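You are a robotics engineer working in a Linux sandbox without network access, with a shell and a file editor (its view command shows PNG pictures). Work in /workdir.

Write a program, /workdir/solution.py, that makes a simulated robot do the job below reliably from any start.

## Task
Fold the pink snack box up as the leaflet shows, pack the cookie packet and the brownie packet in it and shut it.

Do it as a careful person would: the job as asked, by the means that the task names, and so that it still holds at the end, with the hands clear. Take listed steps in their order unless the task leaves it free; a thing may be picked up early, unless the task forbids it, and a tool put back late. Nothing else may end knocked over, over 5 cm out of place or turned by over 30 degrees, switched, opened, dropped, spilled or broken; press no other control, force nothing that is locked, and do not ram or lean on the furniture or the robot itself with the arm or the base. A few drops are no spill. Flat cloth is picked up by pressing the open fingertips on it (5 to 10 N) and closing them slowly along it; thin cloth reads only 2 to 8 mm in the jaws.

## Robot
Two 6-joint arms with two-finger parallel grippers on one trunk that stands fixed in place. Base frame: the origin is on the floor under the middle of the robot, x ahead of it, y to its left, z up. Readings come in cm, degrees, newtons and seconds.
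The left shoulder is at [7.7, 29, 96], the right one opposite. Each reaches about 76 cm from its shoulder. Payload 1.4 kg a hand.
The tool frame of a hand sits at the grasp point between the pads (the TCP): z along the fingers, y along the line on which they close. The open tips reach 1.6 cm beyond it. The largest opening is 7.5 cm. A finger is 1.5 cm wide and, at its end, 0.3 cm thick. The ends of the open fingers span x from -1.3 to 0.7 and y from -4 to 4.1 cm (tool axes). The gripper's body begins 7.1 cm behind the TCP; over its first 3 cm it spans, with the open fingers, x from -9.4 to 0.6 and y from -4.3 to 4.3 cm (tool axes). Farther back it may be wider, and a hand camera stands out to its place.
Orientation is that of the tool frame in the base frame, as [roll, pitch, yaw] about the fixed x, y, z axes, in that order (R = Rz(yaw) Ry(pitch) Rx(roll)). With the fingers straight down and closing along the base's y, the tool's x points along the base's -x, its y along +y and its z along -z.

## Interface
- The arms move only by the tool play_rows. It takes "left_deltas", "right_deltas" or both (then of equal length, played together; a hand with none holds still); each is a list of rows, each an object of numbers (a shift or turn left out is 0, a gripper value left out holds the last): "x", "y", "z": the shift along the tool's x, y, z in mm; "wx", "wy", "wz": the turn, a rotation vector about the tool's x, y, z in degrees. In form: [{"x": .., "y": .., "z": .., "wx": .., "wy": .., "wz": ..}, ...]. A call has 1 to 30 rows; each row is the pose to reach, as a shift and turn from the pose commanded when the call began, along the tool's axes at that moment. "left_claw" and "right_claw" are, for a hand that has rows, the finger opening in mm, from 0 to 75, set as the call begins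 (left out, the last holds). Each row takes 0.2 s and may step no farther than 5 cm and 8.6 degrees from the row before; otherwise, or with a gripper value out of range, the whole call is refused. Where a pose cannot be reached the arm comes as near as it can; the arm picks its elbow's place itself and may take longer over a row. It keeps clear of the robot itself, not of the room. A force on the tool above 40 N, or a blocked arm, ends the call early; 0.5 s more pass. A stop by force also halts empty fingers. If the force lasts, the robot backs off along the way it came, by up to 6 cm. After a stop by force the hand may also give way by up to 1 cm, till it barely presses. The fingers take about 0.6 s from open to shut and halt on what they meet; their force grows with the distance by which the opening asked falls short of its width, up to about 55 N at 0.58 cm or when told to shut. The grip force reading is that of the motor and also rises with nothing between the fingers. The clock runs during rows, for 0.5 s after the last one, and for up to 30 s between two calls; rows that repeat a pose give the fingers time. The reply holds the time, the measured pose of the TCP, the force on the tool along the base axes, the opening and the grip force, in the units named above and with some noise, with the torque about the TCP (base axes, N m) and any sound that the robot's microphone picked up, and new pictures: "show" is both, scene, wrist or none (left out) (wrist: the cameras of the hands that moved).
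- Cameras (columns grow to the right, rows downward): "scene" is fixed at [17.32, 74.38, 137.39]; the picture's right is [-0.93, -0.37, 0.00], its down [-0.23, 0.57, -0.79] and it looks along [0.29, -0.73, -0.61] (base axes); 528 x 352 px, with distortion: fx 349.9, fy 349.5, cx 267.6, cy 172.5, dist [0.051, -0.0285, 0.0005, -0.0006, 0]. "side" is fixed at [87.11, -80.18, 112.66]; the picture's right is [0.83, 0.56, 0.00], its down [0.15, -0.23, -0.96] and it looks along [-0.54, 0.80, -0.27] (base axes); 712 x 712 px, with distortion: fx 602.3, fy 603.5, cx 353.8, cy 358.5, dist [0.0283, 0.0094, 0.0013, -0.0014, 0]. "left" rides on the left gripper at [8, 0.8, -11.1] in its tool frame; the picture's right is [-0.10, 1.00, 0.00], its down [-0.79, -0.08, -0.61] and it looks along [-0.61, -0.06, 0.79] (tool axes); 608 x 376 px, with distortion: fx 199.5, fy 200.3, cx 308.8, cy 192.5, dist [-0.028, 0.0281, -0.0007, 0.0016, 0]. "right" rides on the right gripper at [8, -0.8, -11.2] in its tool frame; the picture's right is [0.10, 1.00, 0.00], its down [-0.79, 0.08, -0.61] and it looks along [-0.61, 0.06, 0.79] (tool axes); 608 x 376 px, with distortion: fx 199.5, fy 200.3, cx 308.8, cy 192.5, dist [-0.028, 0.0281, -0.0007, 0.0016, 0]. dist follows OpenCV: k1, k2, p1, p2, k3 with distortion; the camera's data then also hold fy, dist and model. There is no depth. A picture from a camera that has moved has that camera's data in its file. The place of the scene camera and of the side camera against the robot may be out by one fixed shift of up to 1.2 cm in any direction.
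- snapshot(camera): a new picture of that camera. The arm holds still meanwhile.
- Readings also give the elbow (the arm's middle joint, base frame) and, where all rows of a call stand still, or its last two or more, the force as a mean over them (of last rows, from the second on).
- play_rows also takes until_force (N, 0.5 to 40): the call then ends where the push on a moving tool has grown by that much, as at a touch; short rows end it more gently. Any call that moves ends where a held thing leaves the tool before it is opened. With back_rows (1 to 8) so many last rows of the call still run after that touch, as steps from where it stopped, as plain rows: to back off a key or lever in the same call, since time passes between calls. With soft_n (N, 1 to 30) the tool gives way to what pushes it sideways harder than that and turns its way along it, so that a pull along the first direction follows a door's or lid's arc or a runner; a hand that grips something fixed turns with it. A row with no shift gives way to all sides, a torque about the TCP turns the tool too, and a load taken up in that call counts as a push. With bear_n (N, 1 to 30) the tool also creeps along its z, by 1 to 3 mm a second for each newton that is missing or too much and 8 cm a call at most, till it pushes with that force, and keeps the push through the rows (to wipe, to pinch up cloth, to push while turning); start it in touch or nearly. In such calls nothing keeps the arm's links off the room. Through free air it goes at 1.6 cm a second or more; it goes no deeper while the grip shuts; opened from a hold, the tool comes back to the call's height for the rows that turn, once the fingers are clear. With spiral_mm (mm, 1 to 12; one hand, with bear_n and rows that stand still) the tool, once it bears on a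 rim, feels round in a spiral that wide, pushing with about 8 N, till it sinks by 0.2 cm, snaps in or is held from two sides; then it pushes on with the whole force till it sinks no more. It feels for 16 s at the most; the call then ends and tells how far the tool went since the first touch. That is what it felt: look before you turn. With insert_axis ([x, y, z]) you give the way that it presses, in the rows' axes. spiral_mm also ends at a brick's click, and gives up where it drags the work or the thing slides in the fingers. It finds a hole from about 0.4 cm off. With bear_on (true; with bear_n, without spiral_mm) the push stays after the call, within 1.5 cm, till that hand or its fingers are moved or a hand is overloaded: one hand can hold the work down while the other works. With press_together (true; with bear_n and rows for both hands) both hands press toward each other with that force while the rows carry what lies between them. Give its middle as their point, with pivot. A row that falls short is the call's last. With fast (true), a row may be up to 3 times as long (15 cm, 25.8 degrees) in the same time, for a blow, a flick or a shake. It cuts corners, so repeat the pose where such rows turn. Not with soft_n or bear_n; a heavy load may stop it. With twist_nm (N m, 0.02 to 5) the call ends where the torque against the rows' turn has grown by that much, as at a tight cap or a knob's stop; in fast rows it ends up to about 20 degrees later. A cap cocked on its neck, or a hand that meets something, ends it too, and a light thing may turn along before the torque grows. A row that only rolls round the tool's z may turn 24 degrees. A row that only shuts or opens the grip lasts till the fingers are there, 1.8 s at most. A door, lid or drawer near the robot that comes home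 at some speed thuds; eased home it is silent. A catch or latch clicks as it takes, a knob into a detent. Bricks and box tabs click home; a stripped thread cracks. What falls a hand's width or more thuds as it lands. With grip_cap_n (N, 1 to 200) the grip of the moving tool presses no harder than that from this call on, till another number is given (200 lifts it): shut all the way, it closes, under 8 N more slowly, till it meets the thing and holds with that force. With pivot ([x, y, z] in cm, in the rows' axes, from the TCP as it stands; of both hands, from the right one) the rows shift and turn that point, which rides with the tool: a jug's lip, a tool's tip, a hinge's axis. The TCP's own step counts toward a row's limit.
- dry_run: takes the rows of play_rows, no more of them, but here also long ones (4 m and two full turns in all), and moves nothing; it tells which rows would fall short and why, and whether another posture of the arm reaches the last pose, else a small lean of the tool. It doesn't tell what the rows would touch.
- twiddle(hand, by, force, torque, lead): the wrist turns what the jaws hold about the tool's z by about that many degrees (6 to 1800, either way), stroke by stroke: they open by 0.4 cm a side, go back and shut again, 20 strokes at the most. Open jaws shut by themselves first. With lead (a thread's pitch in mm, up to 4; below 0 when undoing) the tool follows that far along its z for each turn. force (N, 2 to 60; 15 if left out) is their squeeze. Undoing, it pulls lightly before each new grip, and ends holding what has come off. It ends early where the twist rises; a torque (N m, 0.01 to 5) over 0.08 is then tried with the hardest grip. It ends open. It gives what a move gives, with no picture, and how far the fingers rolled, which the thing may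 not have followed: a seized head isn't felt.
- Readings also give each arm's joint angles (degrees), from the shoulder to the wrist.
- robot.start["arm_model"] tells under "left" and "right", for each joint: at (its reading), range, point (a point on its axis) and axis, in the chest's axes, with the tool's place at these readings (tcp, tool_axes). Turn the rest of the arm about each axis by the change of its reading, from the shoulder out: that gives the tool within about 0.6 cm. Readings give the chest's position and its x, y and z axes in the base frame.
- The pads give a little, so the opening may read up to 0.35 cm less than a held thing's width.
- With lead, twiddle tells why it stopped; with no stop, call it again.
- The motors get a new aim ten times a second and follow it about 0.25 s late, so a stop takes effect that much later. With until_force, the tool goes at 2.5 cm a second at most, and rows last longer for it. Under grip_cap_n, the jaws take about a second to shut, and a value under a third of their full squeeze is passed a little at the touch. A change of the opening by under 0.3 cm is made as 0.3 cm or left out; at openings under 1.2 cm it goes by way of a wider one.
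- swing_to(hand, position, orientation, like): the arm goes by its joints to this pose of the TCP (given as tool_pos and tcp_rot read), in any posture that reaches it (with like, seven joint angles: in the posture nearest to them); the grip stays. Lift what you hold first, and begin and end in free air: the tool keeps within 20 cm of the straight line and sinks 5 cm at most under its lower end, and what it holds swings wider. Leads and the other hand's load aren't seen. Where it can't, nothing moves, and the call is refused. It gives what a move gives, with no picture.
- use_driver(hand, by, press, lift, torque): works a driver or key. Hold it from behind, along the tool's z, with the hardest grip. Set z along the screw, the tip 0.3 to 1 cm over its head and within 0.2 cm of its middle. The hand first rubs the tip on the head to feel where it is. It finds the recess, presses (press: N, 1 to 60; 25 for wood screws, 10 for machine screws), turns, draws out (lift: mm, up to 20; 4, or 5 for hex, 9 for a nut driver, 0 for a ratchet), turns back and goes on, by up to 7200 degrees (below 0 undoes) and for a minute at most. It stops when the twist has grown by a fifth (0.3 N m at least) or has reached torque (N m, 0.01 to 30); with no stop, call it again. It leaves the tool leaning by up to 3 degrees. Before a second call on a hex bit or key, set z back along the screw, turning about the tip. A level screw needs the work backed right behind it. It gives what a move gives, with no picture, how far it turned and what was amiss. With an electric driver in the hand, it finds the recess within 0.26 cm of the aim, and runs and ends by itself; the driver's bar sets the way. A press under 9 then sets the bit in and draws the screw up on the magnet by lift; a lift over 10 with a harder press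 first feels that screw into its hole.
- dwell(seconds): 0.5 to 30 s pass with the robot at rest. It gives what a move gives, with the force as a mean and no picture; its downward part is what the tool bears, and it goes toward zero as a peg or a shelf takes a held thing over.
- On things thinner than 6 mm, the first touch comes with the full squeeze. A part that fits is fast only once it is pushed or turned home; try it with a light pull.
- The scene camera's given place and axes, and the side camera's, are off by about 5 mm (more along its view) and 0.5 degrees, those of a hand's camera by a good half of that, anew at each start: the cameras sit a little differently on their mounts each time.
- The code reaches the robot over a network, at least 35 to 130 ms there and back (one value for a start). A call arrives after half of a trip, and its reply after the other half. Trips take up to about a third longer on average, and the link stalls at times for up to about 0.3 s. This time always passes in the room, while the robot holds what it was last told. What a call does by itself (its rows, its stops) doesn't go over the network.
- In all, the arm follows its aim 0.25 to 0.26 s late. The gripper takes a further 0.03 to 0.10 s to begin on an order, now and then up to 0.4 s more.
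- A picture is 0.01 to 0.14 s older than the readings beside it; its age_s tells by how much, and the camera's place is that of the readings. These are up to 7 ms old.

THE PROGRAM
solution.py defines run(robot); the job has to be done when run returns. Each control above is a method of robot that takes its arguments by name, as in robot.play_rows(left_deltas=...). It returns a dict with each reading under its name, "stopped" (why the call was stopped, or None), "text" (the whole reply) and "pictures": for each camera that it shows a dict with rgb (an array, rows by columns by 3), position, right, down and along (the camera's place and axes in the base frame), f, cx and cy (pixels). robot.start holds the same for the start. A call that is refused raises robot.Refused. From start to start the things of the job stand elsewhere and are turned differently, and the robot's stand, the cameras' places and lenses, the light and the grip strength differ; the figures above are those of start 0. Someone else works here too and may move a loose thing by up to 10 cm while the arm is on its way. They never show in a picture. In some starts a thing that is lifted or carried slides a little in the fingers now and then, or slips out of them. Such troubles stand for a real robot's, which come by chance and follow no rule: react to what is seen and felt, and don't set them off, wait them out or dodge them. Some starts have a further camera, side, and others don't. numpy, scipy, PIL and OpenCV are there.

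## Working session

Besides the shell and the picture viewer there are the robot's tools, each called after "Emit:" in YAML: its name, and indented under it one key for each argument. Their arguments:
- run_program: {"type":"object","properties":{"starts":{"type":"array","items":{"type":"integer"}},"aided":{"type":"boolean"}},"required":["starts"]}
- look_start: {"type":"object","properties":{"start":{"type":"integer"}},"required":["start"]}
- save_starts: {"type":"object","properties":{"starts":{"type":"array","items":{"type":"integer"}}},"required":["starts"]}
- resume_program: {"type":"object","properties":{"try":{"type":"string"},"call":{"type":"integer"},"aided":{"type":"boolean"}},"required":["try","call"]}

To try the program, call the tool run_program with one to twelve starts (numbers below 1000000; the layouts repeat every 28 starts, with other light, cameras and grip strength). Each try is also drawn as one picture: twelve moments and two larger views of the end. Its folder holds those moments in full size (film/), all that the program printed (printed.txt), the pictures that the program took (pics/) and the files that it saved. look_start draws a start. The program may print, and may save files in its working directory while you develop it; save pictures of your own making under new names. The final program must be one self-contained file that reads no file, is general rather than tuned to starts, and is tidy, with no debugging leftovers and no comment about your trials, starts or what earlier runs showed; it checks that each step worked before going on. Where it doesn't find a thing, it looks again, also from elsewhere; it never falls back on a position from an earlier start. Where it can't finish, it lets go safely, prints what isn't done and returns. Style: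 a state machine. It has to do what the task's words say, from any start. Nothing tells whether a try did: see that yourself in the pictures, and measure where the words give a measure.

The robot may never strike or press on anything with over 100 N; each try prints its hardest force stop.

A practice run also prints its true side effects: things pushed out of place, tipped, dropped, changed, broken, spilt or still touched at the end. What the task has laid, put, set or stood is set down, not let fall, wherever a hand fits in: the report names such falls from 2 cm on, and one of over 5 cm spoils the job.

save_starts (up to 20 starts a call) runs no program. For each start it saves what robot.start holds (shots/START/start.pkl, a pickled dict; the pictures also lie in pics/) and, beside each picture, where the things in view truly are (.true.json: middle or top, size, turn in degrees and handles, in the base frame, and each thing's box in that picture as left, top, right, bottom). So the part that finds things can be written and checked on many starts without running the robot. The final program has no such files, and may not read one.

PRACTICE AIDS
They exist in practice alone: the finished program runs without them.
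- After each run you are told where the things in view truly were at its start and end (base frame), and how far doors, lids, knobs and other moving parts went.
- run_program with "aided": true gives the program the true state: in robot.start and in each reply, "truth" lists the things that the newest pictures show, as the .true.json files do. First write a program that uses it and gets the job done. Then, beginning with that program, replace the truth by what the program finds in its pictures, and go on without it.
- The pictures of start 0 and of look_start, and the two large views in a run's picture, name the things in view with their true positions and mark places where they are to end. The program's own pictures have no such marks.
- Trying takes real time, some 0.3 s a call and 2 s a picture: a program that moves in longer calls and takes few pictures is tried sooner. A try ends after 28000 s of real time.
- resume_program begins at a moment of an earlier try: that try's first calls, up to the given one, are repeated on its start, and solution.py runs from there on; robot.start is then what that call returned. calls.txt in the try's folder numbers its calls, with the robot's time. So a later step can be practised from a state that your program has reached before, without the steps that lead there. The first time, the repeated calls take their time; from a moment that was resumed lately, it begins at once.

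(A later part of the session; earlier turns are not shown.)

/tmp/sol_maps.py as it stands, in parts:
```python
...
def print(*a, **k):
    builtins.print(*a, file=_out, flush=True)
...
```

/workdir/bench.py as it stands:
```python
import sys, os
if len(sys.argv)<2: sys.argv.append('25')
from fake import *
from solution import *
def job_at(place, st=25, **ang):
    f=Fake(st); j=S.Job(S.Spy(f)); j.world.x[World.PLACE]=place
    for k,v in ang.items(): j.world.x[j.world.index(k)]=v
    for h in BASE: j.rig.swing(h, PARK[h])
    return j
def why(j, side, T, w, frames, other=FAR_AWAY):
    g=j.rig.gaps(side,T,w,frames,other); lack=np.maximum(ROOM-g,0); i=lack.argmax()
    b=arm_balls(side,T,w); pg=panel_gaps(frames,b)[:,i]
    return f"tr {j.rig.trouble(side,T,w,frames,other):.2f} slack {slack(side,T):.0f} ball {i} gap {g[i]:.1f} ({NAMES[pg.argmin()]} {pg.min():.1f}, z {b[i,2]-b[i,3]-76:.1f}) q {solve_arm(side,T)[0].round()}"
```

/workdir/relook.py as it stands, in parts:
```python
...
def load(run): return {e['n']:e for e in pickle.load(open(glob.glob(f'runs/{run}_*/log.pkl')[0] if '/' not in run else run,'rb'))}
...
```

```bash
cd /workdir && export OMP_NUM_THREADS=1 OPENBLAS_NUM_THREADS=1; (python3 maps.py F "(35,39,43,47)" "(-3,4,11,18)" "(-100,-90,-80,-70)" > mapF.txt 2>&1 &) ; python3 maps.py D "(35,39,43,47)" "(0,8,16,24)" "(-105,-95,-85,-75)" > mapD.txt 2>&1; python3 maps.py B "(36,42,48)" "(6,18,29)" "(-115,-100,-85)" > mapB.txt 2>&1; sleep 100; cat mapD.txt mapB.txt mapF.txt | cut -c1-170
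```

```text
D (35, 0, -105) max 0.2  0s
D (35, 0, -95) max 0.2  0s
D (35, 0, -85) max 0.5  0s
D (35, 0, -75) max 11.9 fold_sidel:12.6/11.9 0s
D (35, 8, -105) max 0.2  0s
D (35, 8, -95) max 0.2  0s
D (35, 8, -85) max 0.5  0s
D (35, 8, -75) max 11.9 fold_sidel:12.6/11.9 0s
D (35, 16, -105) max 0.2  0s
D (35, 16, -95) max 0.2  0s
D (35, 16, -85) max 0.5  0s
D (35, 16, -75) max 11.9 fold_sidel:12.6/11.9 1s
D (35, 24, -105) max 0.2  0s
D (35, 24, -95) max 0.2  0s
D (35, 24, -85) max 0.5  1s
D (35, 24, -75) max 11.9 fold_sidel:12.6/11.9 1s
D (39, 0, -105) max 0.2  0s
D (39, 0, -95) max 0.2  0s
D (39, 0, -85) max 0.2  0s
D (39, 0, -75) max 0.5  0s
D (39, 8, -105) max 0.2  0s
D (39, 8, -95) max 0.2  0s
D (39, 8, -85) max 0.2  0s
D (39, 8, -75) max 0.3  0s
D (39, 16, -105) max 0.2  0s
D (39, 16, -95) max 0.2  0s
D (39, 16, -85) max 0.2  0s
D (39, 16, -75) max 0.3  0s
D (39, 24, -105) max 4.3 holdr:0.0/4.3 0s
D (39, 24, -95) max 0.2  0s
D (39, 24, -85) max 0.2  0s
D (39, 24, -75) max 0.3  0s
D (43, 0, -105) max 0.2  0s
D (43, 0, -95) max 0.2  0s
D (43, 0, -85) max 0.2  0s
D (43, 0, -75) max 0.2  0s
D (43, 8, -105) max 0.2  0s
D (43, 8, -95) max 0.2  1s
D (43, 8, -85) max 0.2  1s
D (43, 8, -75) max 0.2  0s
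D (43, 16, -105) max 0.2  0s
D (43, 16, -95) max 0.2  0s
D (43, 16, -85) max 0.2  0s
D (43, 16, -75) max 0.2  0s
D (43, 24, -105) max 28.3 holdr:0.0/28.3 0s
D (43, 24, -95) max 17.6 holdr:0.0/17.6 0s
D (43, 24, -85) max 6.4 holdr:0.0/6.4 0s
D (43, 24, -75) max 5.7 holdr:0.0/5.7 0s
D (47, 0, -105) max 0.2  0s
D (47, 0, -95) max 0.2  0s
D (47, 0, -85) max 0.2  1s
D (47, 0, -75) max 0.2  0s
D (47, 8, -105) max 0.2  0s
D (47, 8, -95) max 0.2  0s
D (47, 8, -85) max 0.2  0s
D (47, 8, -75) max 0.2  0s
D (47, 16, -105) max 0.2  0s
D (47, 16, -95) max 0.2  0s
D (47, 16, -85) max 0.2  0s
D (47, 16, -75) max 0.2  0s
D (47, 24, -105) max 101.6 holdr:0.0/101.6 0s
D (47, 24, -95) max 62.9 holdr:0.0/62.9 0s
D (47, 24, -85) max 48.4 holdr:0.0/48.4 0s
D (47, 24, -75) max 51.4 holdr:0.0/51.4 0s
B (36, 6, -115) max 0.5  8s
B (36, 6, -100) max 0.3  9s
B (36, 6, -85) max 0.3  10s
B (36, 18, -115) max 0.5  7s
B (36, 18, -100) max 0.5  8s
B (36, 18, -85) max 0.5  9s
B (36, 29, -115) max 0.8  8s
B (36, 29, -100) max 0.5  9s
B (36, 29, -85) max 0.5  9s
B (42, 6, -115) max 1.1 fold_earl:3.7/1.1 7s
B (42, 6, -100) max 1.4 fold_earl:3.6/1.4 7s
B (42, 6, -85) max 0.3  8s
B (42, 18, -115) max 0.8  7s
B (42, 18, -100) max 0.5  8s
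B (42, 18, -85) max 0.5  8s
B (42, 29, -115) max 1.5 fold_earl:10.1/1.5 7s
B (42, 29, -100) max 0.5  8s
B (42, 29, -85) max 0.5  9s
B (48, 6, -115) max 8.9 fold_earl:17.1/8.9 8s
B (48, 6, -100) max 1.1 fold_earl:5.1/1.1 8s
B (48, 6, -85) max 0.3  8s
B (48, 18, -115) max 6.4 fold_earl:14.1/6.4 7s
B (48, 18, -100) max 1.1 fold_earl:4.1/1.1 7s
B (48, 18, -85) max 0.6  8s
B (48, 29, -115) max 8.8 Br:3.0/2.9 fold_earl:17.6/8.8 6s
B (48, 29, -100) max 4.3 Br:1.8/1.6 fold_earl:12.8/4.3 7s
B (48, 29, -85) max 17.9 Br:18.1/17.9 fold_earl:4.1/1.1 8s
F (35, -3, -100) max 1.7 fold_tuckr:2.7/1.7 5s
F (35, -3, -90) max 5.0 fold_tuckr:6.2/5.0 6s
F (35, -3, -80) max 7.5 fold_tuckr:8.6/7.5 7s
F (35, -3, -70) max 4.7 fold_wingsr:-8.2/1.4 fold_tuckr:5.8/4.7 6s
F (35, 4, -100) max 1.6 fold_tuckr:2.6/1.6 5s
F (35, 4, -90) max 2.0 fold_tuckr:3.1/2.0 6s
F (35, 4, -80) max 4.5 fold_tuckr:5.6/4.5 6s
F (35, 4, -70) max 3.5 fold_tuckr:4.6/3.5 6s
F (35, 11, -100) max 1.3 fold_wingsl:-8.8/1.3 fold_wingsr:-7.6/1.1 6s
F (35, 11, -90) max 0.4  5s
F (35, 11, -80) max 0.4  6s
F (35, 11, -70) max 0.5  5s
F (35, 18, -100) max 48.8 fold_wingsl:-6.9/2.1 fold_wingsr:40.3/48.8 6s
F (35, 18, -90) max 22.1 fold_wingsl:-8.8/1.3 fold_wingsr:13.5/22.1 6s
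F (35, 18, -80) max 0.5  5s
F (35, 18, -70) max 0.4  5s
F (39, -3, -100) max 0.6  6s
F (39, -3, -90) max 1.5 fold_tuckr:2.7/1.5 7s
F (39, -3, -80) max 1.5 fold_tuckr:2.8/1.5 7s
F (39, -3, -70) max 6.6 fold_wingsr:-3.4/6.6 fold_tuckr:3.9/2.8 5s
F (39, 4, -100) max 0.7  5s
F (39, 4, -90) max 0.3  5s
F (39, 4, -80) max 0.4  6s
F (39, 4, -70) max 9.3 fold_wingsr:-0.9/9.3 6s
F (39, 11, -100) max 2.6 fold_wingsl:-7.5/2.6 fold_wingsr:-7.2/1.5 5s
F (39, 11, -90) max 0.4  6s
F (39, 11, -80) max 0.5  6s
F (39, 11, -70) max 17.6 fold_wingsr:7.3/17.6 6s
F (39, 18, -100) max 131.4 fold_wingsl:-4.9/3.6 fold_wingsr:122.9/131.4 crease_wingsl:2.4/2.0 7s
F (39, 18, -90) max 53.6 fold_wingsl:-8.2/1.4 fold_wingsr:44.9/53.6 7s
F (39, 18, -80) max 0.9  7s
F (39, 18, -70) max 30.9 fold_wingsr:21.7/30.9 6s
F (43, -3, -100) max 0.3  7s
F (43, -3, -90) max 0.4  7s
F (43, -3, -80) max 3.2 fold_wingsr:-6.4/3.2 7s
F (43, -3, -70) max 43.9 fold_wingsr:33.8/43.9 crease_wingsr:6.7/6.1 fold_tuckr:2.4/1.2 6s
F (43, 4, -100) max 3.8 fold_wingsl:-5.8/3.8 fold_tuckr:3.3/2.4 5s
F (43, 4, -90) max 0.4  6s
F (43, 4, -80) max 0.5  6s
F (43, 4, -70) max 100.6 fold_wingsr:90.5/100.6 crease_wingsr:18.5/18.0 lower_lidr:1.6/1.1 6s
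F (43, 11, -100) max 17.7 fold_wingsl:-3.5/6.6 fold_wingsr:9.0/17.7 fold_tuckr:4.1/3.4 6s
F (43, 11, -90) max 1.0 fold_wingsl:-9.1/1.0 5s
F (43, 11, -80) max 0.4  5s
F (43, 11, -70) max 118.8 fold_wingsr:108.6/118.8 crease_wingsr:38.0/37.7 lower_lidr:2.0/1.1 4s
F (43, 18, -100) max 249.2 fold_wingsl:-0.3/9.7 fold_wingsr:240.7/249.2 crease_wingsl:3.1/2.5 fold_tuckr:6.7/2.6 5s
F (43, 18, -90) max 103.0 fold_wingsl:-6.1/3.4 fold_wingsr:94.3/103.0 5s
F (43, 18, -80) max 17.7 fold_wingsr:9.0/17.7 6s
F (43, 18, -70) max 162.8 fold_wingsr:153.0/162.8 crease_wingsr:55.0/54.8 lower_lidr:2.0/0.9 5s
F (47, -3, -100) max 38.9 fold_wingsl:28.7/38.9 crease_wingsl:1.8/1.4 fold_tuckr:20.0/18.2 5s
F (47, -3, -90) max 0.3  5s
F (47, -3, -80) max 48.8 fold_wingsr:38.6/48.8 crease_wingsr:3.1/2.7 6s
F (47, -3, -70) max 234.3 fold_wingsr:224.2/234.3 crease_wingsr:108.0/107.3 5s
F (47, 4, -100) max 48.9 fold_wingsl:38.8/48.9 crease_wingsl:3.6/3.1 fold_tuckr:9.4/7.3 6s
F (47, 4, -90) max 0.5  6s
F (47, 4, -80) max 36.6 fold_wingsr:26.3/36.6 crease_wingsr:1.3/1.1 5s
F (47, 4, -70) max 328.0 fold_wingsr:317.9/328.0 crease_wingsr:169.3/168.8 lower_lidr:2.3/1.2 6s
F (47, 11, -100) max 40.0 fold_wingsl:28.9/38.9 fold_wingsr:31.3/40.0 crease_wingsl:7.9/7.3 fold_tuckr:11.1/3.4 5s
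F (47, 11, -90) max 4.6 fold_wingsl:-5.5/4.6 5s
```

```bash
cd /workdir
cat t10.py; tail -12 mapF.txt | cut -c1-150; python3 - <<'EOF'
import pickle,numpy as np
for n in range(28):
    s=pickle.load(open(f'/workdir/shots/{n}/start.pkl','rb'))
    print(n, np.round(s['left_tool_pos']), np.round(s['right_tool_pos']), np.round(s['pictures']['scene']['position']), 'side' in s['pictures'], s['pictures']['scene']['rgb'].shape, s['pictures']['left']['rgb'].shape, round(s['pictures']['left']['f']))
EOF
```

```text
import sys; sys.argv=['x','25']
from bench import *
import time
for st in range(28):
    f=Fake(st); g=S.Rig(f); W=g.world
    t={a['name']:a for c in ('scene','left','right','side') if os.path.exists(f'shots/{st}/pics/000_{c}.true.json') for a in json.load(open(f'shots/{st}/pics/000_{c}.true.json'))['things']}
    V={c:View(c,p) for c,p in f.start['pictures'].items()}
    for c,v in V.items():
        v.balls=g.balls()
        if c in BASE: v.joints=g.arms[c].joints
    line=f'{st:2d}'; t0=time.time()
    for cams in (['scene'],['scene','left','right']):
        T,sh=W.locate([V[c] for c in cams],'box',pose(None,(48,8,76.2)),52,0.6,range(-180,180,4)); b=t['pink snack box']
        line+=f" | {sh:.2f} {(T[:2,3]-b['centre'][:2]).round(1)} {(math.degrees(math.atan2(T[1,0],T[0,0]))-b['yaw']+180)%360-180:.0f}"
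    W.x[World.PLACE]=(*b['centre'][:2],b['yaw'])
    for n in SNACKS:
        T,sh=W.locate([V[c] for c in ['scene']],n,pose(None,(48,-10,77.6)),32,0.4,range(0,180,8)); b=t[n+' packet']
        line+=f" || {sh:.2f} {(T[:2,3]-b['centre'][:2]).round(1)} {(math.degrees(math.atan2(T[1,0],T[0,0]))-b['yaw']+90)%180-90:.0f}"
    print(line, f'{time.time()-t0:.1f}s')
F (47, 4, -100) max 48.9 fold_wingsl:38.8/48.9 crease_wingsl:3.6/3.1 fold_tuckr:9.4/7.3 6s
F (47, 4, -90) max 0.5  6s
F (47, 4, -80) max 36.6 fold_wingsr:26.3/36.6 crease_wingsr:1.3/1.1 5s
F (47, 4, -70) max 328.0 fold_wingsr:317.9/328.0 crease_wingsr:169.3/168.8 lower_lidr:2.3/1.2 6s
F (47, 11, -100) max 40.0 fold_wingsl:28.9/38.9 fold_wingsr:31.3/40.0 crease_wingsl:7.9/7.3 fold_tuckr:11.1/3.4 5s
F (47, 11, -90) max 4.6 fold_wingsl:-5.5/4.6 5s
F (47, 11, -80) max 34.5 fold_wingsr:24.8/34.5 6s
F (47, 11, -70) max 414.2 fold_wingsr:404.0/414.2 crease_wingsr:246.9/246.6 6s
F (47, 18, -100) max 413.7 fold_wingsl:36.7/46.7 fold_wingsr:405.1/413.7 crease_wingsl:13.7/13.0 fold_tuckr:11.3/1.0 5s
F (47, 18, -90) max 185.3 fold_wingsl:0.6/10.7 fold_wingsr:176.6/185.3 crease_wingsl:2.7/2.3 5s
F (47, 18, -80) max 65.3 fold_wingsl:-8.7/1.4 fold_wingsr:56.6/65.3 crease_wingsr:18.1/17.8 6s
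F (47, 18, -70) max 502.2 fold_wingsr:492.0/502.2 crease_wingsr:296.7/296.5 lower_lidr:5.5/3.9 5s
0 [30. 14. 97.] [ 28. -44.  97.] [ 17.  74. 137.] True (352, 528, 3) (376, 608, 3) 200
1 [ 31.  24. 101.] [ 28. -42.  97.] [ 12. -46. 163.] True (352, 528, 3) (376, 608, 3) 200
2 [ 27.  46. 100.] [ 26. -47. 101.] [  9. -73. 192.] True (352, 528, 3) (376, 608, 3) 200
3 [32. 10. 97.] [ 26. -47.  97.] [-29.  80. 215.] True (352, 528, 3) (376, 608, 3) 200
4 [34. 20. 97.] [ 29. -42. 100.] [ 24. -62. 156.] True (352, 528, 3) (376, 608, 3) 200
5 [22. 51. 97.] [ 29. -41.  97.] [ 34.  67. 166.] True (352, 528, 3) (376, 608, 3) 200
6 [32. 35. 97.] [ 30. -39.  97.] [ 15. -50. 162.] True (352, 528, 3) (376, 608, 3) 200
7 [ 29.  15. 100.] [ 28. -44.  97.] [ 23.  63. 152.] True (352, 528, 3) (376, 608, 3) 200
8 [ 28.  19. 102.] [ 28. -44.  97.] [ 18. -46. 167.] True (352, 528, 3) (376, 608, 3) 200
9 [34. 20. 97.] [ 27. -45. 102.] [ 12. -56. 166.] True (352, 528, 3) (376, 608, 3) 200
10 [ 30.  26. 101.] [ 30. -41. 100.] [  1.  64. 155.] True (352, 528, 3) (376, 608, 3) 200
11 [ 28.  28. 101.] [ 30. -39.  97.] [-23.  99. 153.] True (352, 528, 3) (376, 608, 3) 200
12 [ 29.  31. 100.] [ 30. -39.  97.] [ -6.  91. 172.] True (352, 528, 3) (376, 608, 3) 200
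13 [31. 25. 97.] [ 29. -42. 100.] [ 28.  52. 166.] True (352, 528, 3) (376, 608, 3) 200
14 [33. 21. 97.] [ 28. -43.  97.] [  3.  91. 224.] True (352, 528, 3) (376, 608, 3) 200
15 [ 26.  46. 102.] [ 27. -46.  97.] [  1. -43. 165.] True (352, 528, 3) (376, 608, 3) 200
16 [27. 29. 97.] [ 31. -38.  97.] [-13. 138. 177.] True (352, 528, 3) (376, 608, 3) 200
17 [25. 48. 97.] [ 27. -45. 100.] [ 96.  57. 144.] True (352, 528, 3) (376, 608, 3) 200
18 [ 31.  29. 100.] [ 30. -39.  97.] [ -8.  67. 195.] True (352, 528, 3) (376, 608, 3) 200
19 [34. 20. 97.] [ 28. -42.  97.] [ 10. -52. 159.] True (352, 528, 3) (376, 608, 3) 200
20 [31. 25. 97.] [ 29. -41.  97.] [-18. -74. 228.] True (352, 528, 3) (376, 608, 3) 200
21 [ 26.   7. 100.] [ 25. -47.  97.] [ 23.  64. 141.] True (352, 528, 3) (376, 608, 3) 200
22 [29. 27. 97.] [ 30. -39.  97.] [-34. 120. 194.] True (352, 528, 3) (376, 608, 3) 200
23 [35. 19. 97.] [ 26. -46. 100.] [  4. 122. 187.] True (352, 528, 3) (376, 608, 3) 200
24 [33. 22. 99.] [ 28. -43. 101.] [  4.  60. 147.] True (352, 528, 3) (376, 608, 3) 200
25 [32. 10. 97.] [ 25. -49.  97.] [ 10.  86. 161.] True (352, 528, 3) (376, 608, 3) 200
26 [35. 30. 97.] [ 30. -40.  97.] [ 14.  68. 151.] True (352, 528, 3) (376, 608, 3) 200
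27 [ 28.  43. 100.] [ 24. -49. 102.] [ 26. -63. 166.] True (352, 528, 3) (376, 608, 3) 200
```

```bash
cd /workdir && ls && wc -l src/*.py && cat mk.sh
```

```text
__pycache__
an1.py
an2.py
an3.py
an4.py
bench.py
cal.pkl
cal0.py
cal1.py
e1.py
e2.py
e3.py
e4.py
e5.py
e6.py
e7.py
e8.py
fake.py
fing.pkl
fing.py
fing2.py
fk
fkall.sh
geo.py
last.sh
ld.py
mapA.txt
mapB.txt
mapC.txt
mapD.txt
mapF.txt
maps.py
mk.sh
mont.py
ortho.npy
ov.py
pics
polys.py
relook.py
runs
shots
solution.py
src
start0
t1.py
t10.py
t11.py
t12.py
t13.py
t14.py
t15.py
t16.py
t17.py
t2.py
t3.py
t7.py
t8.py
t9.py
top.py
v
vr.py
vt.py
   354 src/arm.py
   143 src/dev.py
    25 src/dev0.py
     8 src/devv.py
  1121 src/job.py
   139 src/kin.py
   183 src/model.py
    67 src/rig0.py
   411 src/see.py
  2451 total
#!/bin/bash
# mk.sh [STOP_AT [RESUME_AS]] ; extra experiment file in $X
cat src/kin.py src/model.py src/see.py src/arm.py src/job.py src/devv.py src/dev.py $X > solution.py
[ -n "$1" ] && echo "STOP_AT = '$1'" >> solution.py
[ -n "$2" ] && echo "RESUME_AS = '$2'" >> solution.py
python3 -m py_compile solution.py
```

```bash
cd /workdir && cat src/kin.py src/model.py
```

```text
import collections
import functools
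import itertools
import math
import operator
import time

import cv2
import numpy as np
from scipy.spatial.distance import cdist
from scipy.spatial.transform import Rotation

UP = np.array([0.0, 0.0, 1.0])


def unit(v):
    v = np.asarray(v, float)
    return v / np.linalg.norm(v)


def cos(deg):
    return math.cos(math.radians(deg))


def sin(deg):
    return math.sin(math.radians(deg))


def cross(a, b):
    return np.array([a[1] * b[2] - a[2] * b[1], a[2] * b[0] - a[0] * b[2], a[0] * b[1] - a[1] * b[0]])


def grid(*axes):
    return np.stack(np.meshgrid(*axes), -1).reshape(-1, len(axes)).astype(float)


def rot(axis, deg):
    return Rotation.from_rotvec(unit(axis) * math.radians(deg)).as_matrix()


def pose(R=None, p=(0, 0, 0)):
    T = np.eye(4)
    if R is not None:
        T[:3, :3] = R
    T[:3, 3] = p
    return T


def inv(T):
    return pose(T[:3, :3].T, -T[:3, :3].T @ T[:3, 3])


def apply(T, P):
    return np.asarray(P, float) @ T[:3, :3].T + T[:3, 3]


def turn_of(R):
    return np.degrees(Rotation.from_matrix(R).as_rotvec())


def from_turn(w):
    return Rotation.from_rotvec(np.radians(w)).as_matrix()


def aim(z, x):
    """Tool axes with the fingers along z and the camera side as near to x as may be."""
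    z = unit(z)
    x = unit(np.asarray(x, float) - z * np.dot(x, z))
    return np.column_stack([x, cross(z, x), z])


def blend(A, B, s):
    R = A[:3, :3] @ from_turn(s * turn_of(A[:3, :3].T @ B[:3, :3]))
    return pose(R, A[:3, 3] + s * (B[:3, 3] - A[:3, 3]))


BASE = {'left': np.array([6.0, 30.0, 96.0]), 'right': np.array([6.0, -30.0, 96.0])}
UPPER, FORE, FORE_BEND, LINK4, LINK6, TOOL_OFF = 26.4, 25.22, 13.77, 7.4, 16.65, 4.4
LIMITS = np.array([[-148, 173], [-88, 118], [2, 175], [-88, 88], [2, 178], [-118, 118]], float)


def solve_arm(side, T):
    """Joint angles (base, shoulder, elbow, pitch, swing, roll), the spare reach and the link points."""
    x, z, p = T[:3, 0], T[:3, 2], T[:3, 3]
    W = p - TOOL_OFF * x - LINK6 * z - BASE[side]
    a = math.atan2(W[1], W[0])
    r = np.array([math.cos(a), math.sin(a), 0.0])
    n = np.array([-r[1], r[0], 0.0])
    swing = math.asin(np.clip(z @ n, -1, 1))
    dip = math.atan2(-z[2], z @ r)
    d = math.cos(dip) * r - math.sin(dip) * UP
    P = W - LINK4 * d - 2.0 * r
    u, v = P @ r, P[2]
    L = math.hypot(u, v)
    spare = UPPER + FORE - L
    c = np.clip((L * L - UPPER ** 2 - FORE ** 2) / (2 * UPPER * FORE), -1, 1)
    bend = math.acos(c)
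    lean = math.atan2(u, v) - math.atan2(FORE * math.sin(bend), UPPER + FORE * c)
    q2, q3 = math.degrees(lean), math.degrees(bend) + FORE_BEND
    q4 = math.degrees(dip) + 90 - q2 - q3
    x0 = cross(n, d)
    q6 = math.degrees(math.atan2(cross(x0, x) @ z, x0 @ x))
    q = np.array([math.degrees(a), q2, q3, q4, 90 + math.degrees(swing), q6])
    S = BASE[side] + 2.0 * r
    elbow = S + UPPER * (math.sin(lean) * r + math.cos(lean) * UP)
    return q, spare, np.array([S, elbow, S + P, BASE[side] + W])


def forward(side, q):
    """Tool pose at these joint angles, and the Jacobian there (metres and radians)."""
    a, q2, q3, q4, q5, q6 = np.radians(q)
    r = np.array([math.cos(a), math.sin(a), 0.0])
    n = np.array([-r[1], r[0], 0.0])
    S = BASE[side] + 2.0 * r
    E = S + UPPER * (math.sin(q2) * r + math.cos(q2) * UP)
    b = q2 + q3 - math.radians(FORE_BEND)
    P = E + FORE * (math.sin(b) * r + math.cos(b) * UP)
    dip = q2 + q3 + q4 - math.pi / 2
    d = math.cos(dip) * r - math.sin(dip) * UP
    W = P + LINK4 * d
    z = math.sin(q5) * d - math.cos(q5) * n
    x0 = cross(n, d)
    x = math.cos(q6) * x0 + math.sin(q6) * cross(z, x0)
    T = pose(np.column_stack([x, cross(z, x), z]), W + TOOL_OFF * x + LINK6 * z)
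    axes = np.array([UP, n, n, n, -x0, z])
    points = np.array([BASE[side], S, E, P, W, W])
    return T, np.vstack([np.cross(axes, T[:3, 3] - points).T / 100, axes.T])


def slack(side, T):
    """How far the pose is from the arm's limits, in degrees (below 0: out of reach)."""
    q, spare, _ = solve_arm(side, T)
    m = min((q - LIMITS[:, 0]).min(), (LIMITS[:, 1] - q).min())
    return min(m, (spare - 0.3) * 10)


def read_pose(reply, side):
    R = Rotation.from_euler('xyz', reply[side + '_tcp_rot'], degrees=True).as_matrix()
    return pose(R, reply[side + '_tool_pos'])


# ---------------------------------------------------------------- the box
# Box frame: x along the long walls, y toward the lid, z up from the table; cm.
CARD = 0.26
HALF_X, HALF_Y, WALL = 8.83, 6.15, 5.33


def _mirror(points):
    return [(-x, y) for x, y in points[::-1]]


def _panels():
    """name: (parent, point on the crease, axis of the fold, outline on the flat blank)."""
    arc = [(math.cos(a), -11.48 + math.sin(a)) for a in np.radians([180, 135, 90, 45, 0])]
    tuck = [(7.33, 23.45), (7.33, 26.2), (6.8, 27.4), (5.6, 27.95)]
    P = {'base': (None, (0, 0), (1, 0), [(-8.83, -6.15), (8.83, -6.15), (8.83, 6.15), (-8.83, 6.15)]),
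         'front': ('base', (0, -6.15), (-1, 0),
                   [(-8.5, -11.48)] + arc + [(8.5, -11.48), (8.5, -6.15), (-8.5, -6.15)]),
         'back': ('base', (0, 6.15), (1, 0), [(-8.5, 6.15), (8.5, 6.15), (8.5, 11.48), (-8.5, 11.48)]),
         'lid': ('back', (0, 11.48), (1, 0), [(-7.69, 11.48), (7.69, 11.48), (7.69, 23.45), (-7.69, 23.45)]),
         'tuck': ('lid', (0, 23.45), (1, 0), tuck + _mirror(tuck))}
    ear = [(8.5, 6.5), (13.8, 6.5), (14.2, 6.9), (14.2, 9.7), (11.7, 11.08), (8.5, 11.3)]
    inner = [(14.81, -5.95), (19.9, -5.68), (19.9, -4.4), (20.17, -4.2), (20.17, -2.3), (19.9, -2.1)]
    wing = [(7.69, 11.7), (8.5, 11.8), (9.2, 12.2), (10.2, 13.27), (11.25, 14.85), (12.12, 16.75),
            (12.12, 21.25), (7.69, 22.8)]
    for s, sign in (('R', 1), ('L', -1)):
        for name, parent, x, outline in (
                ('ear_f', 'front', 8.5, [(a, -b) for a, b in ear[::-1]]),
                ('ear_b', 'back', 8.5, ear),
                ('outer', 'base', 8.83, [(8.83, -6.28), (14.14, -6.28), (14.14, 6.28), (8.83, 6.28)]),
                ('top', 'outer' + s, 14.14, [(14.14, -5.98), (14.81, -5.98), (14.81, 5.98), (14.14, 5.98)]),
                ('inner', 'top' + s, 14.81, inner + [(a, -b) for a, b in inner[::-1]]),
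                ('wing', 'lid', 7.69, wing)):
            P[name + s] = (parent, (sign * x, 0), (0, -sign), outline if sign > 0 else _mirror(outline))
    return P


PANELS = _panels()
NAMES = list(PANELS)
HINGES = NAMES[1:]
PARENT = [-1] + [NAMES.index(PANELS[n][0]) for n in HINGES]
PIVOT = np.array([[*PANELS[n][1], CARD / 2] for n in NAMES])
AXIS = np.array([[*PANELS[n][2], 0.0] for n in NAMES])
OUTLINE = [np.array(PANELS[n][3], float) for n in NAMES]
CARRIES = np.eye(len(NAMES), dtype=bool)
for _k in range(1, len(NAMES)):
    CARRIES[:, _k] |= CARRIES[:, PARENT[_k]]


def panel_frames(B, angles):
    """For each panel, the map from the flat blank to where the panel is."""
    frames = [B]
    for k in range(1, len(NAMES)):
        R = rot(AXIS[k], angles[k - 1])
        frames.append(frames[PARENT[k]] @ pose(R, PIVOT[k] - R @ PIVOT[k]))
    return np.array(frames)


def fold_state(**angles):
    return np.array([float(angles.get(n, angles.get(n[:-1], 0.0))) for n in HINGES])


def inside(outline, P):
    a, b = outline, np.roll(outline, -1, 0)
    x, y = P[:, :1], P[:, 1:2]
    crosses = (a[:, 1] > y) != (b[:, 1] > y)
    at = a[:, 0] + (y - a[:, 1]) * (b[:, 0] - a[:, 0]) / (b[:, 1] - a[:, 1] + 1e-12)
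    return (crosses & (x < at)).sum(1) % 2 == 1


def _edge_points(spacing=0.45):
    """Points on the panels' rims: panel, place, outward normal, and the panel joined there (-1: cut edge)."""
    rows = []
    slots = [np.array([(x - 0.22, y - 1.2), (x - 0.22, y + 1.2), (x + 0.22, y + 1.2), (x + 0.22, y - 1.2)])
             for x in (-8.13, 8.13) for y in (-3.25, 3.25)]
    for k, outline in list(enumerate(OUTLINE)) + [(0, s) for s in slots]:
        for a, b in zip(outline, np.roll(outline, -1, 0)):
            length = np.linalg.norm(b - a)
            if length < 0.9:
                continue
            n = np.array([b[1] - a[1], a[0] - b[0]]) / length
            for s in np.linspace(0.3, length - 0.3, max(2, int(length / spacing))):
                p = a + (b - a) * s / length
                joined = [j for j in range(len(NAMES)) if (PARENT[j] == k or PARENT[k] == j)
                          and inside(OUTLINE[j], (p + 0.05 * n)[None])[0]]
                near = any(inside(OUTLINE[j], (p + 0.3 * n)[None])[0] for j in range(len(NAMES)) if j != k)
                if joined and PARENT[k] == joined[0]:
                    continue
                rows.append([k, *p, CARD / 2, *n, 0, joined[0] if joined else -1, near, not any(outline is o for o in OUTLINE)])
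    rows = np.array(rows, float)
    return rows[:, 0].astype(int), rows[:, 1:4], rows[:, 4:7], rows[:, 7].astype(int), rows[:, 9] > 0


RIM_PANEL, RIM_POINT, RIM_NORMAL, RIM_JOINED, RIM_SLOT = _edge_points()


def _face_points():
    """Points on the panels' faces, just inside their rims: panel and place."""
    keep = np.nonzero(~RIM_SLOT)[0][::3]
    return RIM_PANEL[keep], RIM_POINT[keep] - 0.3 * RIM_NORMAL[keep]


FACE_PANEL, FACE_POINT = _face_points()


def first_hit(frames, eye, targets):
    """Along the rays from the eye through the targets: the first panel met, and at what share of the way."""
    share = np.full(len(targets), np.inf)
    panel = np.full(len(targets), -1)
    for k, F in enumerate(frames):
        e = (eye - F[:3, 3]) @ F[:3, :3]
        d = (targets - eye) @ F[:3, :3]
        for z in (0.0, CARD):
            s = (z - e[2]) / np.where(np.abs(d[:, 2]) < 1e-9, 1e-9, d[:, 2])
            P = e[:2] + d[:, :2] * s[:, None]
            i = np.nonzero((s > 0) & (s < share) & (P > OUTLINE[k].min(0)).all(1) & (P < OUTLINE[k].max(0)).all(1))[0]
            i = i[inside(OUTLINE[k], P[i])]
            share[i], panel[i] = s[i], k
    return panel, share


def _fences():
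    """For each panel, the lines (normal, offset) of its convex hull, padded to one length."""
    fences = []
    for outline in OUTLINE:
        a = cv2.convexHull(outline.astype(np.float32))[:, 0].astype(float)
        n = (np.roll(a, -1, 0) - a)[:, ::-1] * (1, -1)
        n *= np.sign(((a - a.mean(0)) * n).sum(1))[:, None] / np.linalg.norm(n, axis=1, keepdims=True)
        fences.append(np.resize(np.c_[n, -(a * n).sum(1)], (12, 3)))
    return np.array(fences)


FENCES = _fences()


def panel_gaps(frames, balls):
    """The gap between each panel and each ball; the least one if several sets of frames are given."""
    frames = np.reshape(frames, (-1, len(NAMES), 4, 4))
    P = frames[..., :3, :3].swapaxes(-1, -2) @ (balls[:, :3].T - frames[..., :3, 3:])
    beside = (FENCES[..., :2] @ P[..., :2, :] + FENCES[..., 2:]).max(-2)
    return np.hypot(np.maximum(beside, 0), P[..., 2, :] - CARD / 2).min(0) - CARD / 2 - balls[:, 3]


# ---------------------------------------------------------------- the packets
SNACKS = ('cookie', 'brownie')
SNACK_OUTLINE = np.array([(-2.6, -5.0), (2.6, -5.0), (2.6, 5.0), (-2.6, 5.0)])
SNACK_BALLS = np.array([(x, y, 0, 1.2) for x in (-1.5, 1.5) for y in (-3.9, -1.3, 1.3, 3.9)])
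SNACK_MIDDLE, BOARD = 1.05, 0.6


def carried(T, balls):
    return np.c_[apply(T, balls[:, :3]), balls[:, 3]]


# ---------------------------------------------------------------- the hand
FINGER_BALLS, CAMERA_RADIUS = 48, 1.7


@functools.lru_cache(None)
def hand_balls(opening):
    """Balls (x, y, z, radius in the tool frame) that cover the fingers, the gripper and its camera."""
    balls = []
    for sign in (-1, 1):
        for z, xs, r in ((1.4, (0.4, -0.4), 0.22), (0.7, (0.45, -0.2, -0.8), 0.25), (0.0, (0.5, -0.4, -1.2), 0.28),
                         (-0.8, (0.55, -0.5, -1.6), 0.38), (-1.8, (0.5, -0.8, -2.0), 0.6),
                         (-3.0, (0.3, -1.2, -2.6), 0.85), (-4.4, (0.1, -1.8, -3.7), 1.15),
                         (-5.8, (0.0, -2.5, -5.0, -7.5), 1.2)):
            balls += [(x, sign * (opening / 2 + r), z, r) for x in xs]
    balls += [(x, y, -7.9, 1.6) for x in (-0.6, -3.1, -5.7, -8.2) for y in (-3.3, -1.1, 1.1, 3.3)]
    balls += [(-4.4, 0, z, 3.4) for z in (-11, -14, -16.7)]
    balls += [(x, 0, -11.5, 0.8) for x in (0.5, 2.5, 4.5, 6.3)] + [(8.2, 0, -11.4, CAMERA_RADIUS)]
    return np.array(balls)


def arm_balls(side, T, opening):
    """The hand's balls and those of the arm's links, in the base frame."""
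    hand = hand_balls(round(float(opening), 1))
    S, E, P, W = solve_arm(side, T)[2]
    links = [(*(W + (P - W) * s), 3.8) for s in (0.5, 1.0)]
    links += [(*(P + (E - P) * s), 3.8) for s in np.linspace(0.15, 1, 7)]
    links += [(*(E + (S - E) * s), 4.5) for s in np.linspace(0.15, 1, 6)]
    return np.vstack([carried(T, hand), links])
```

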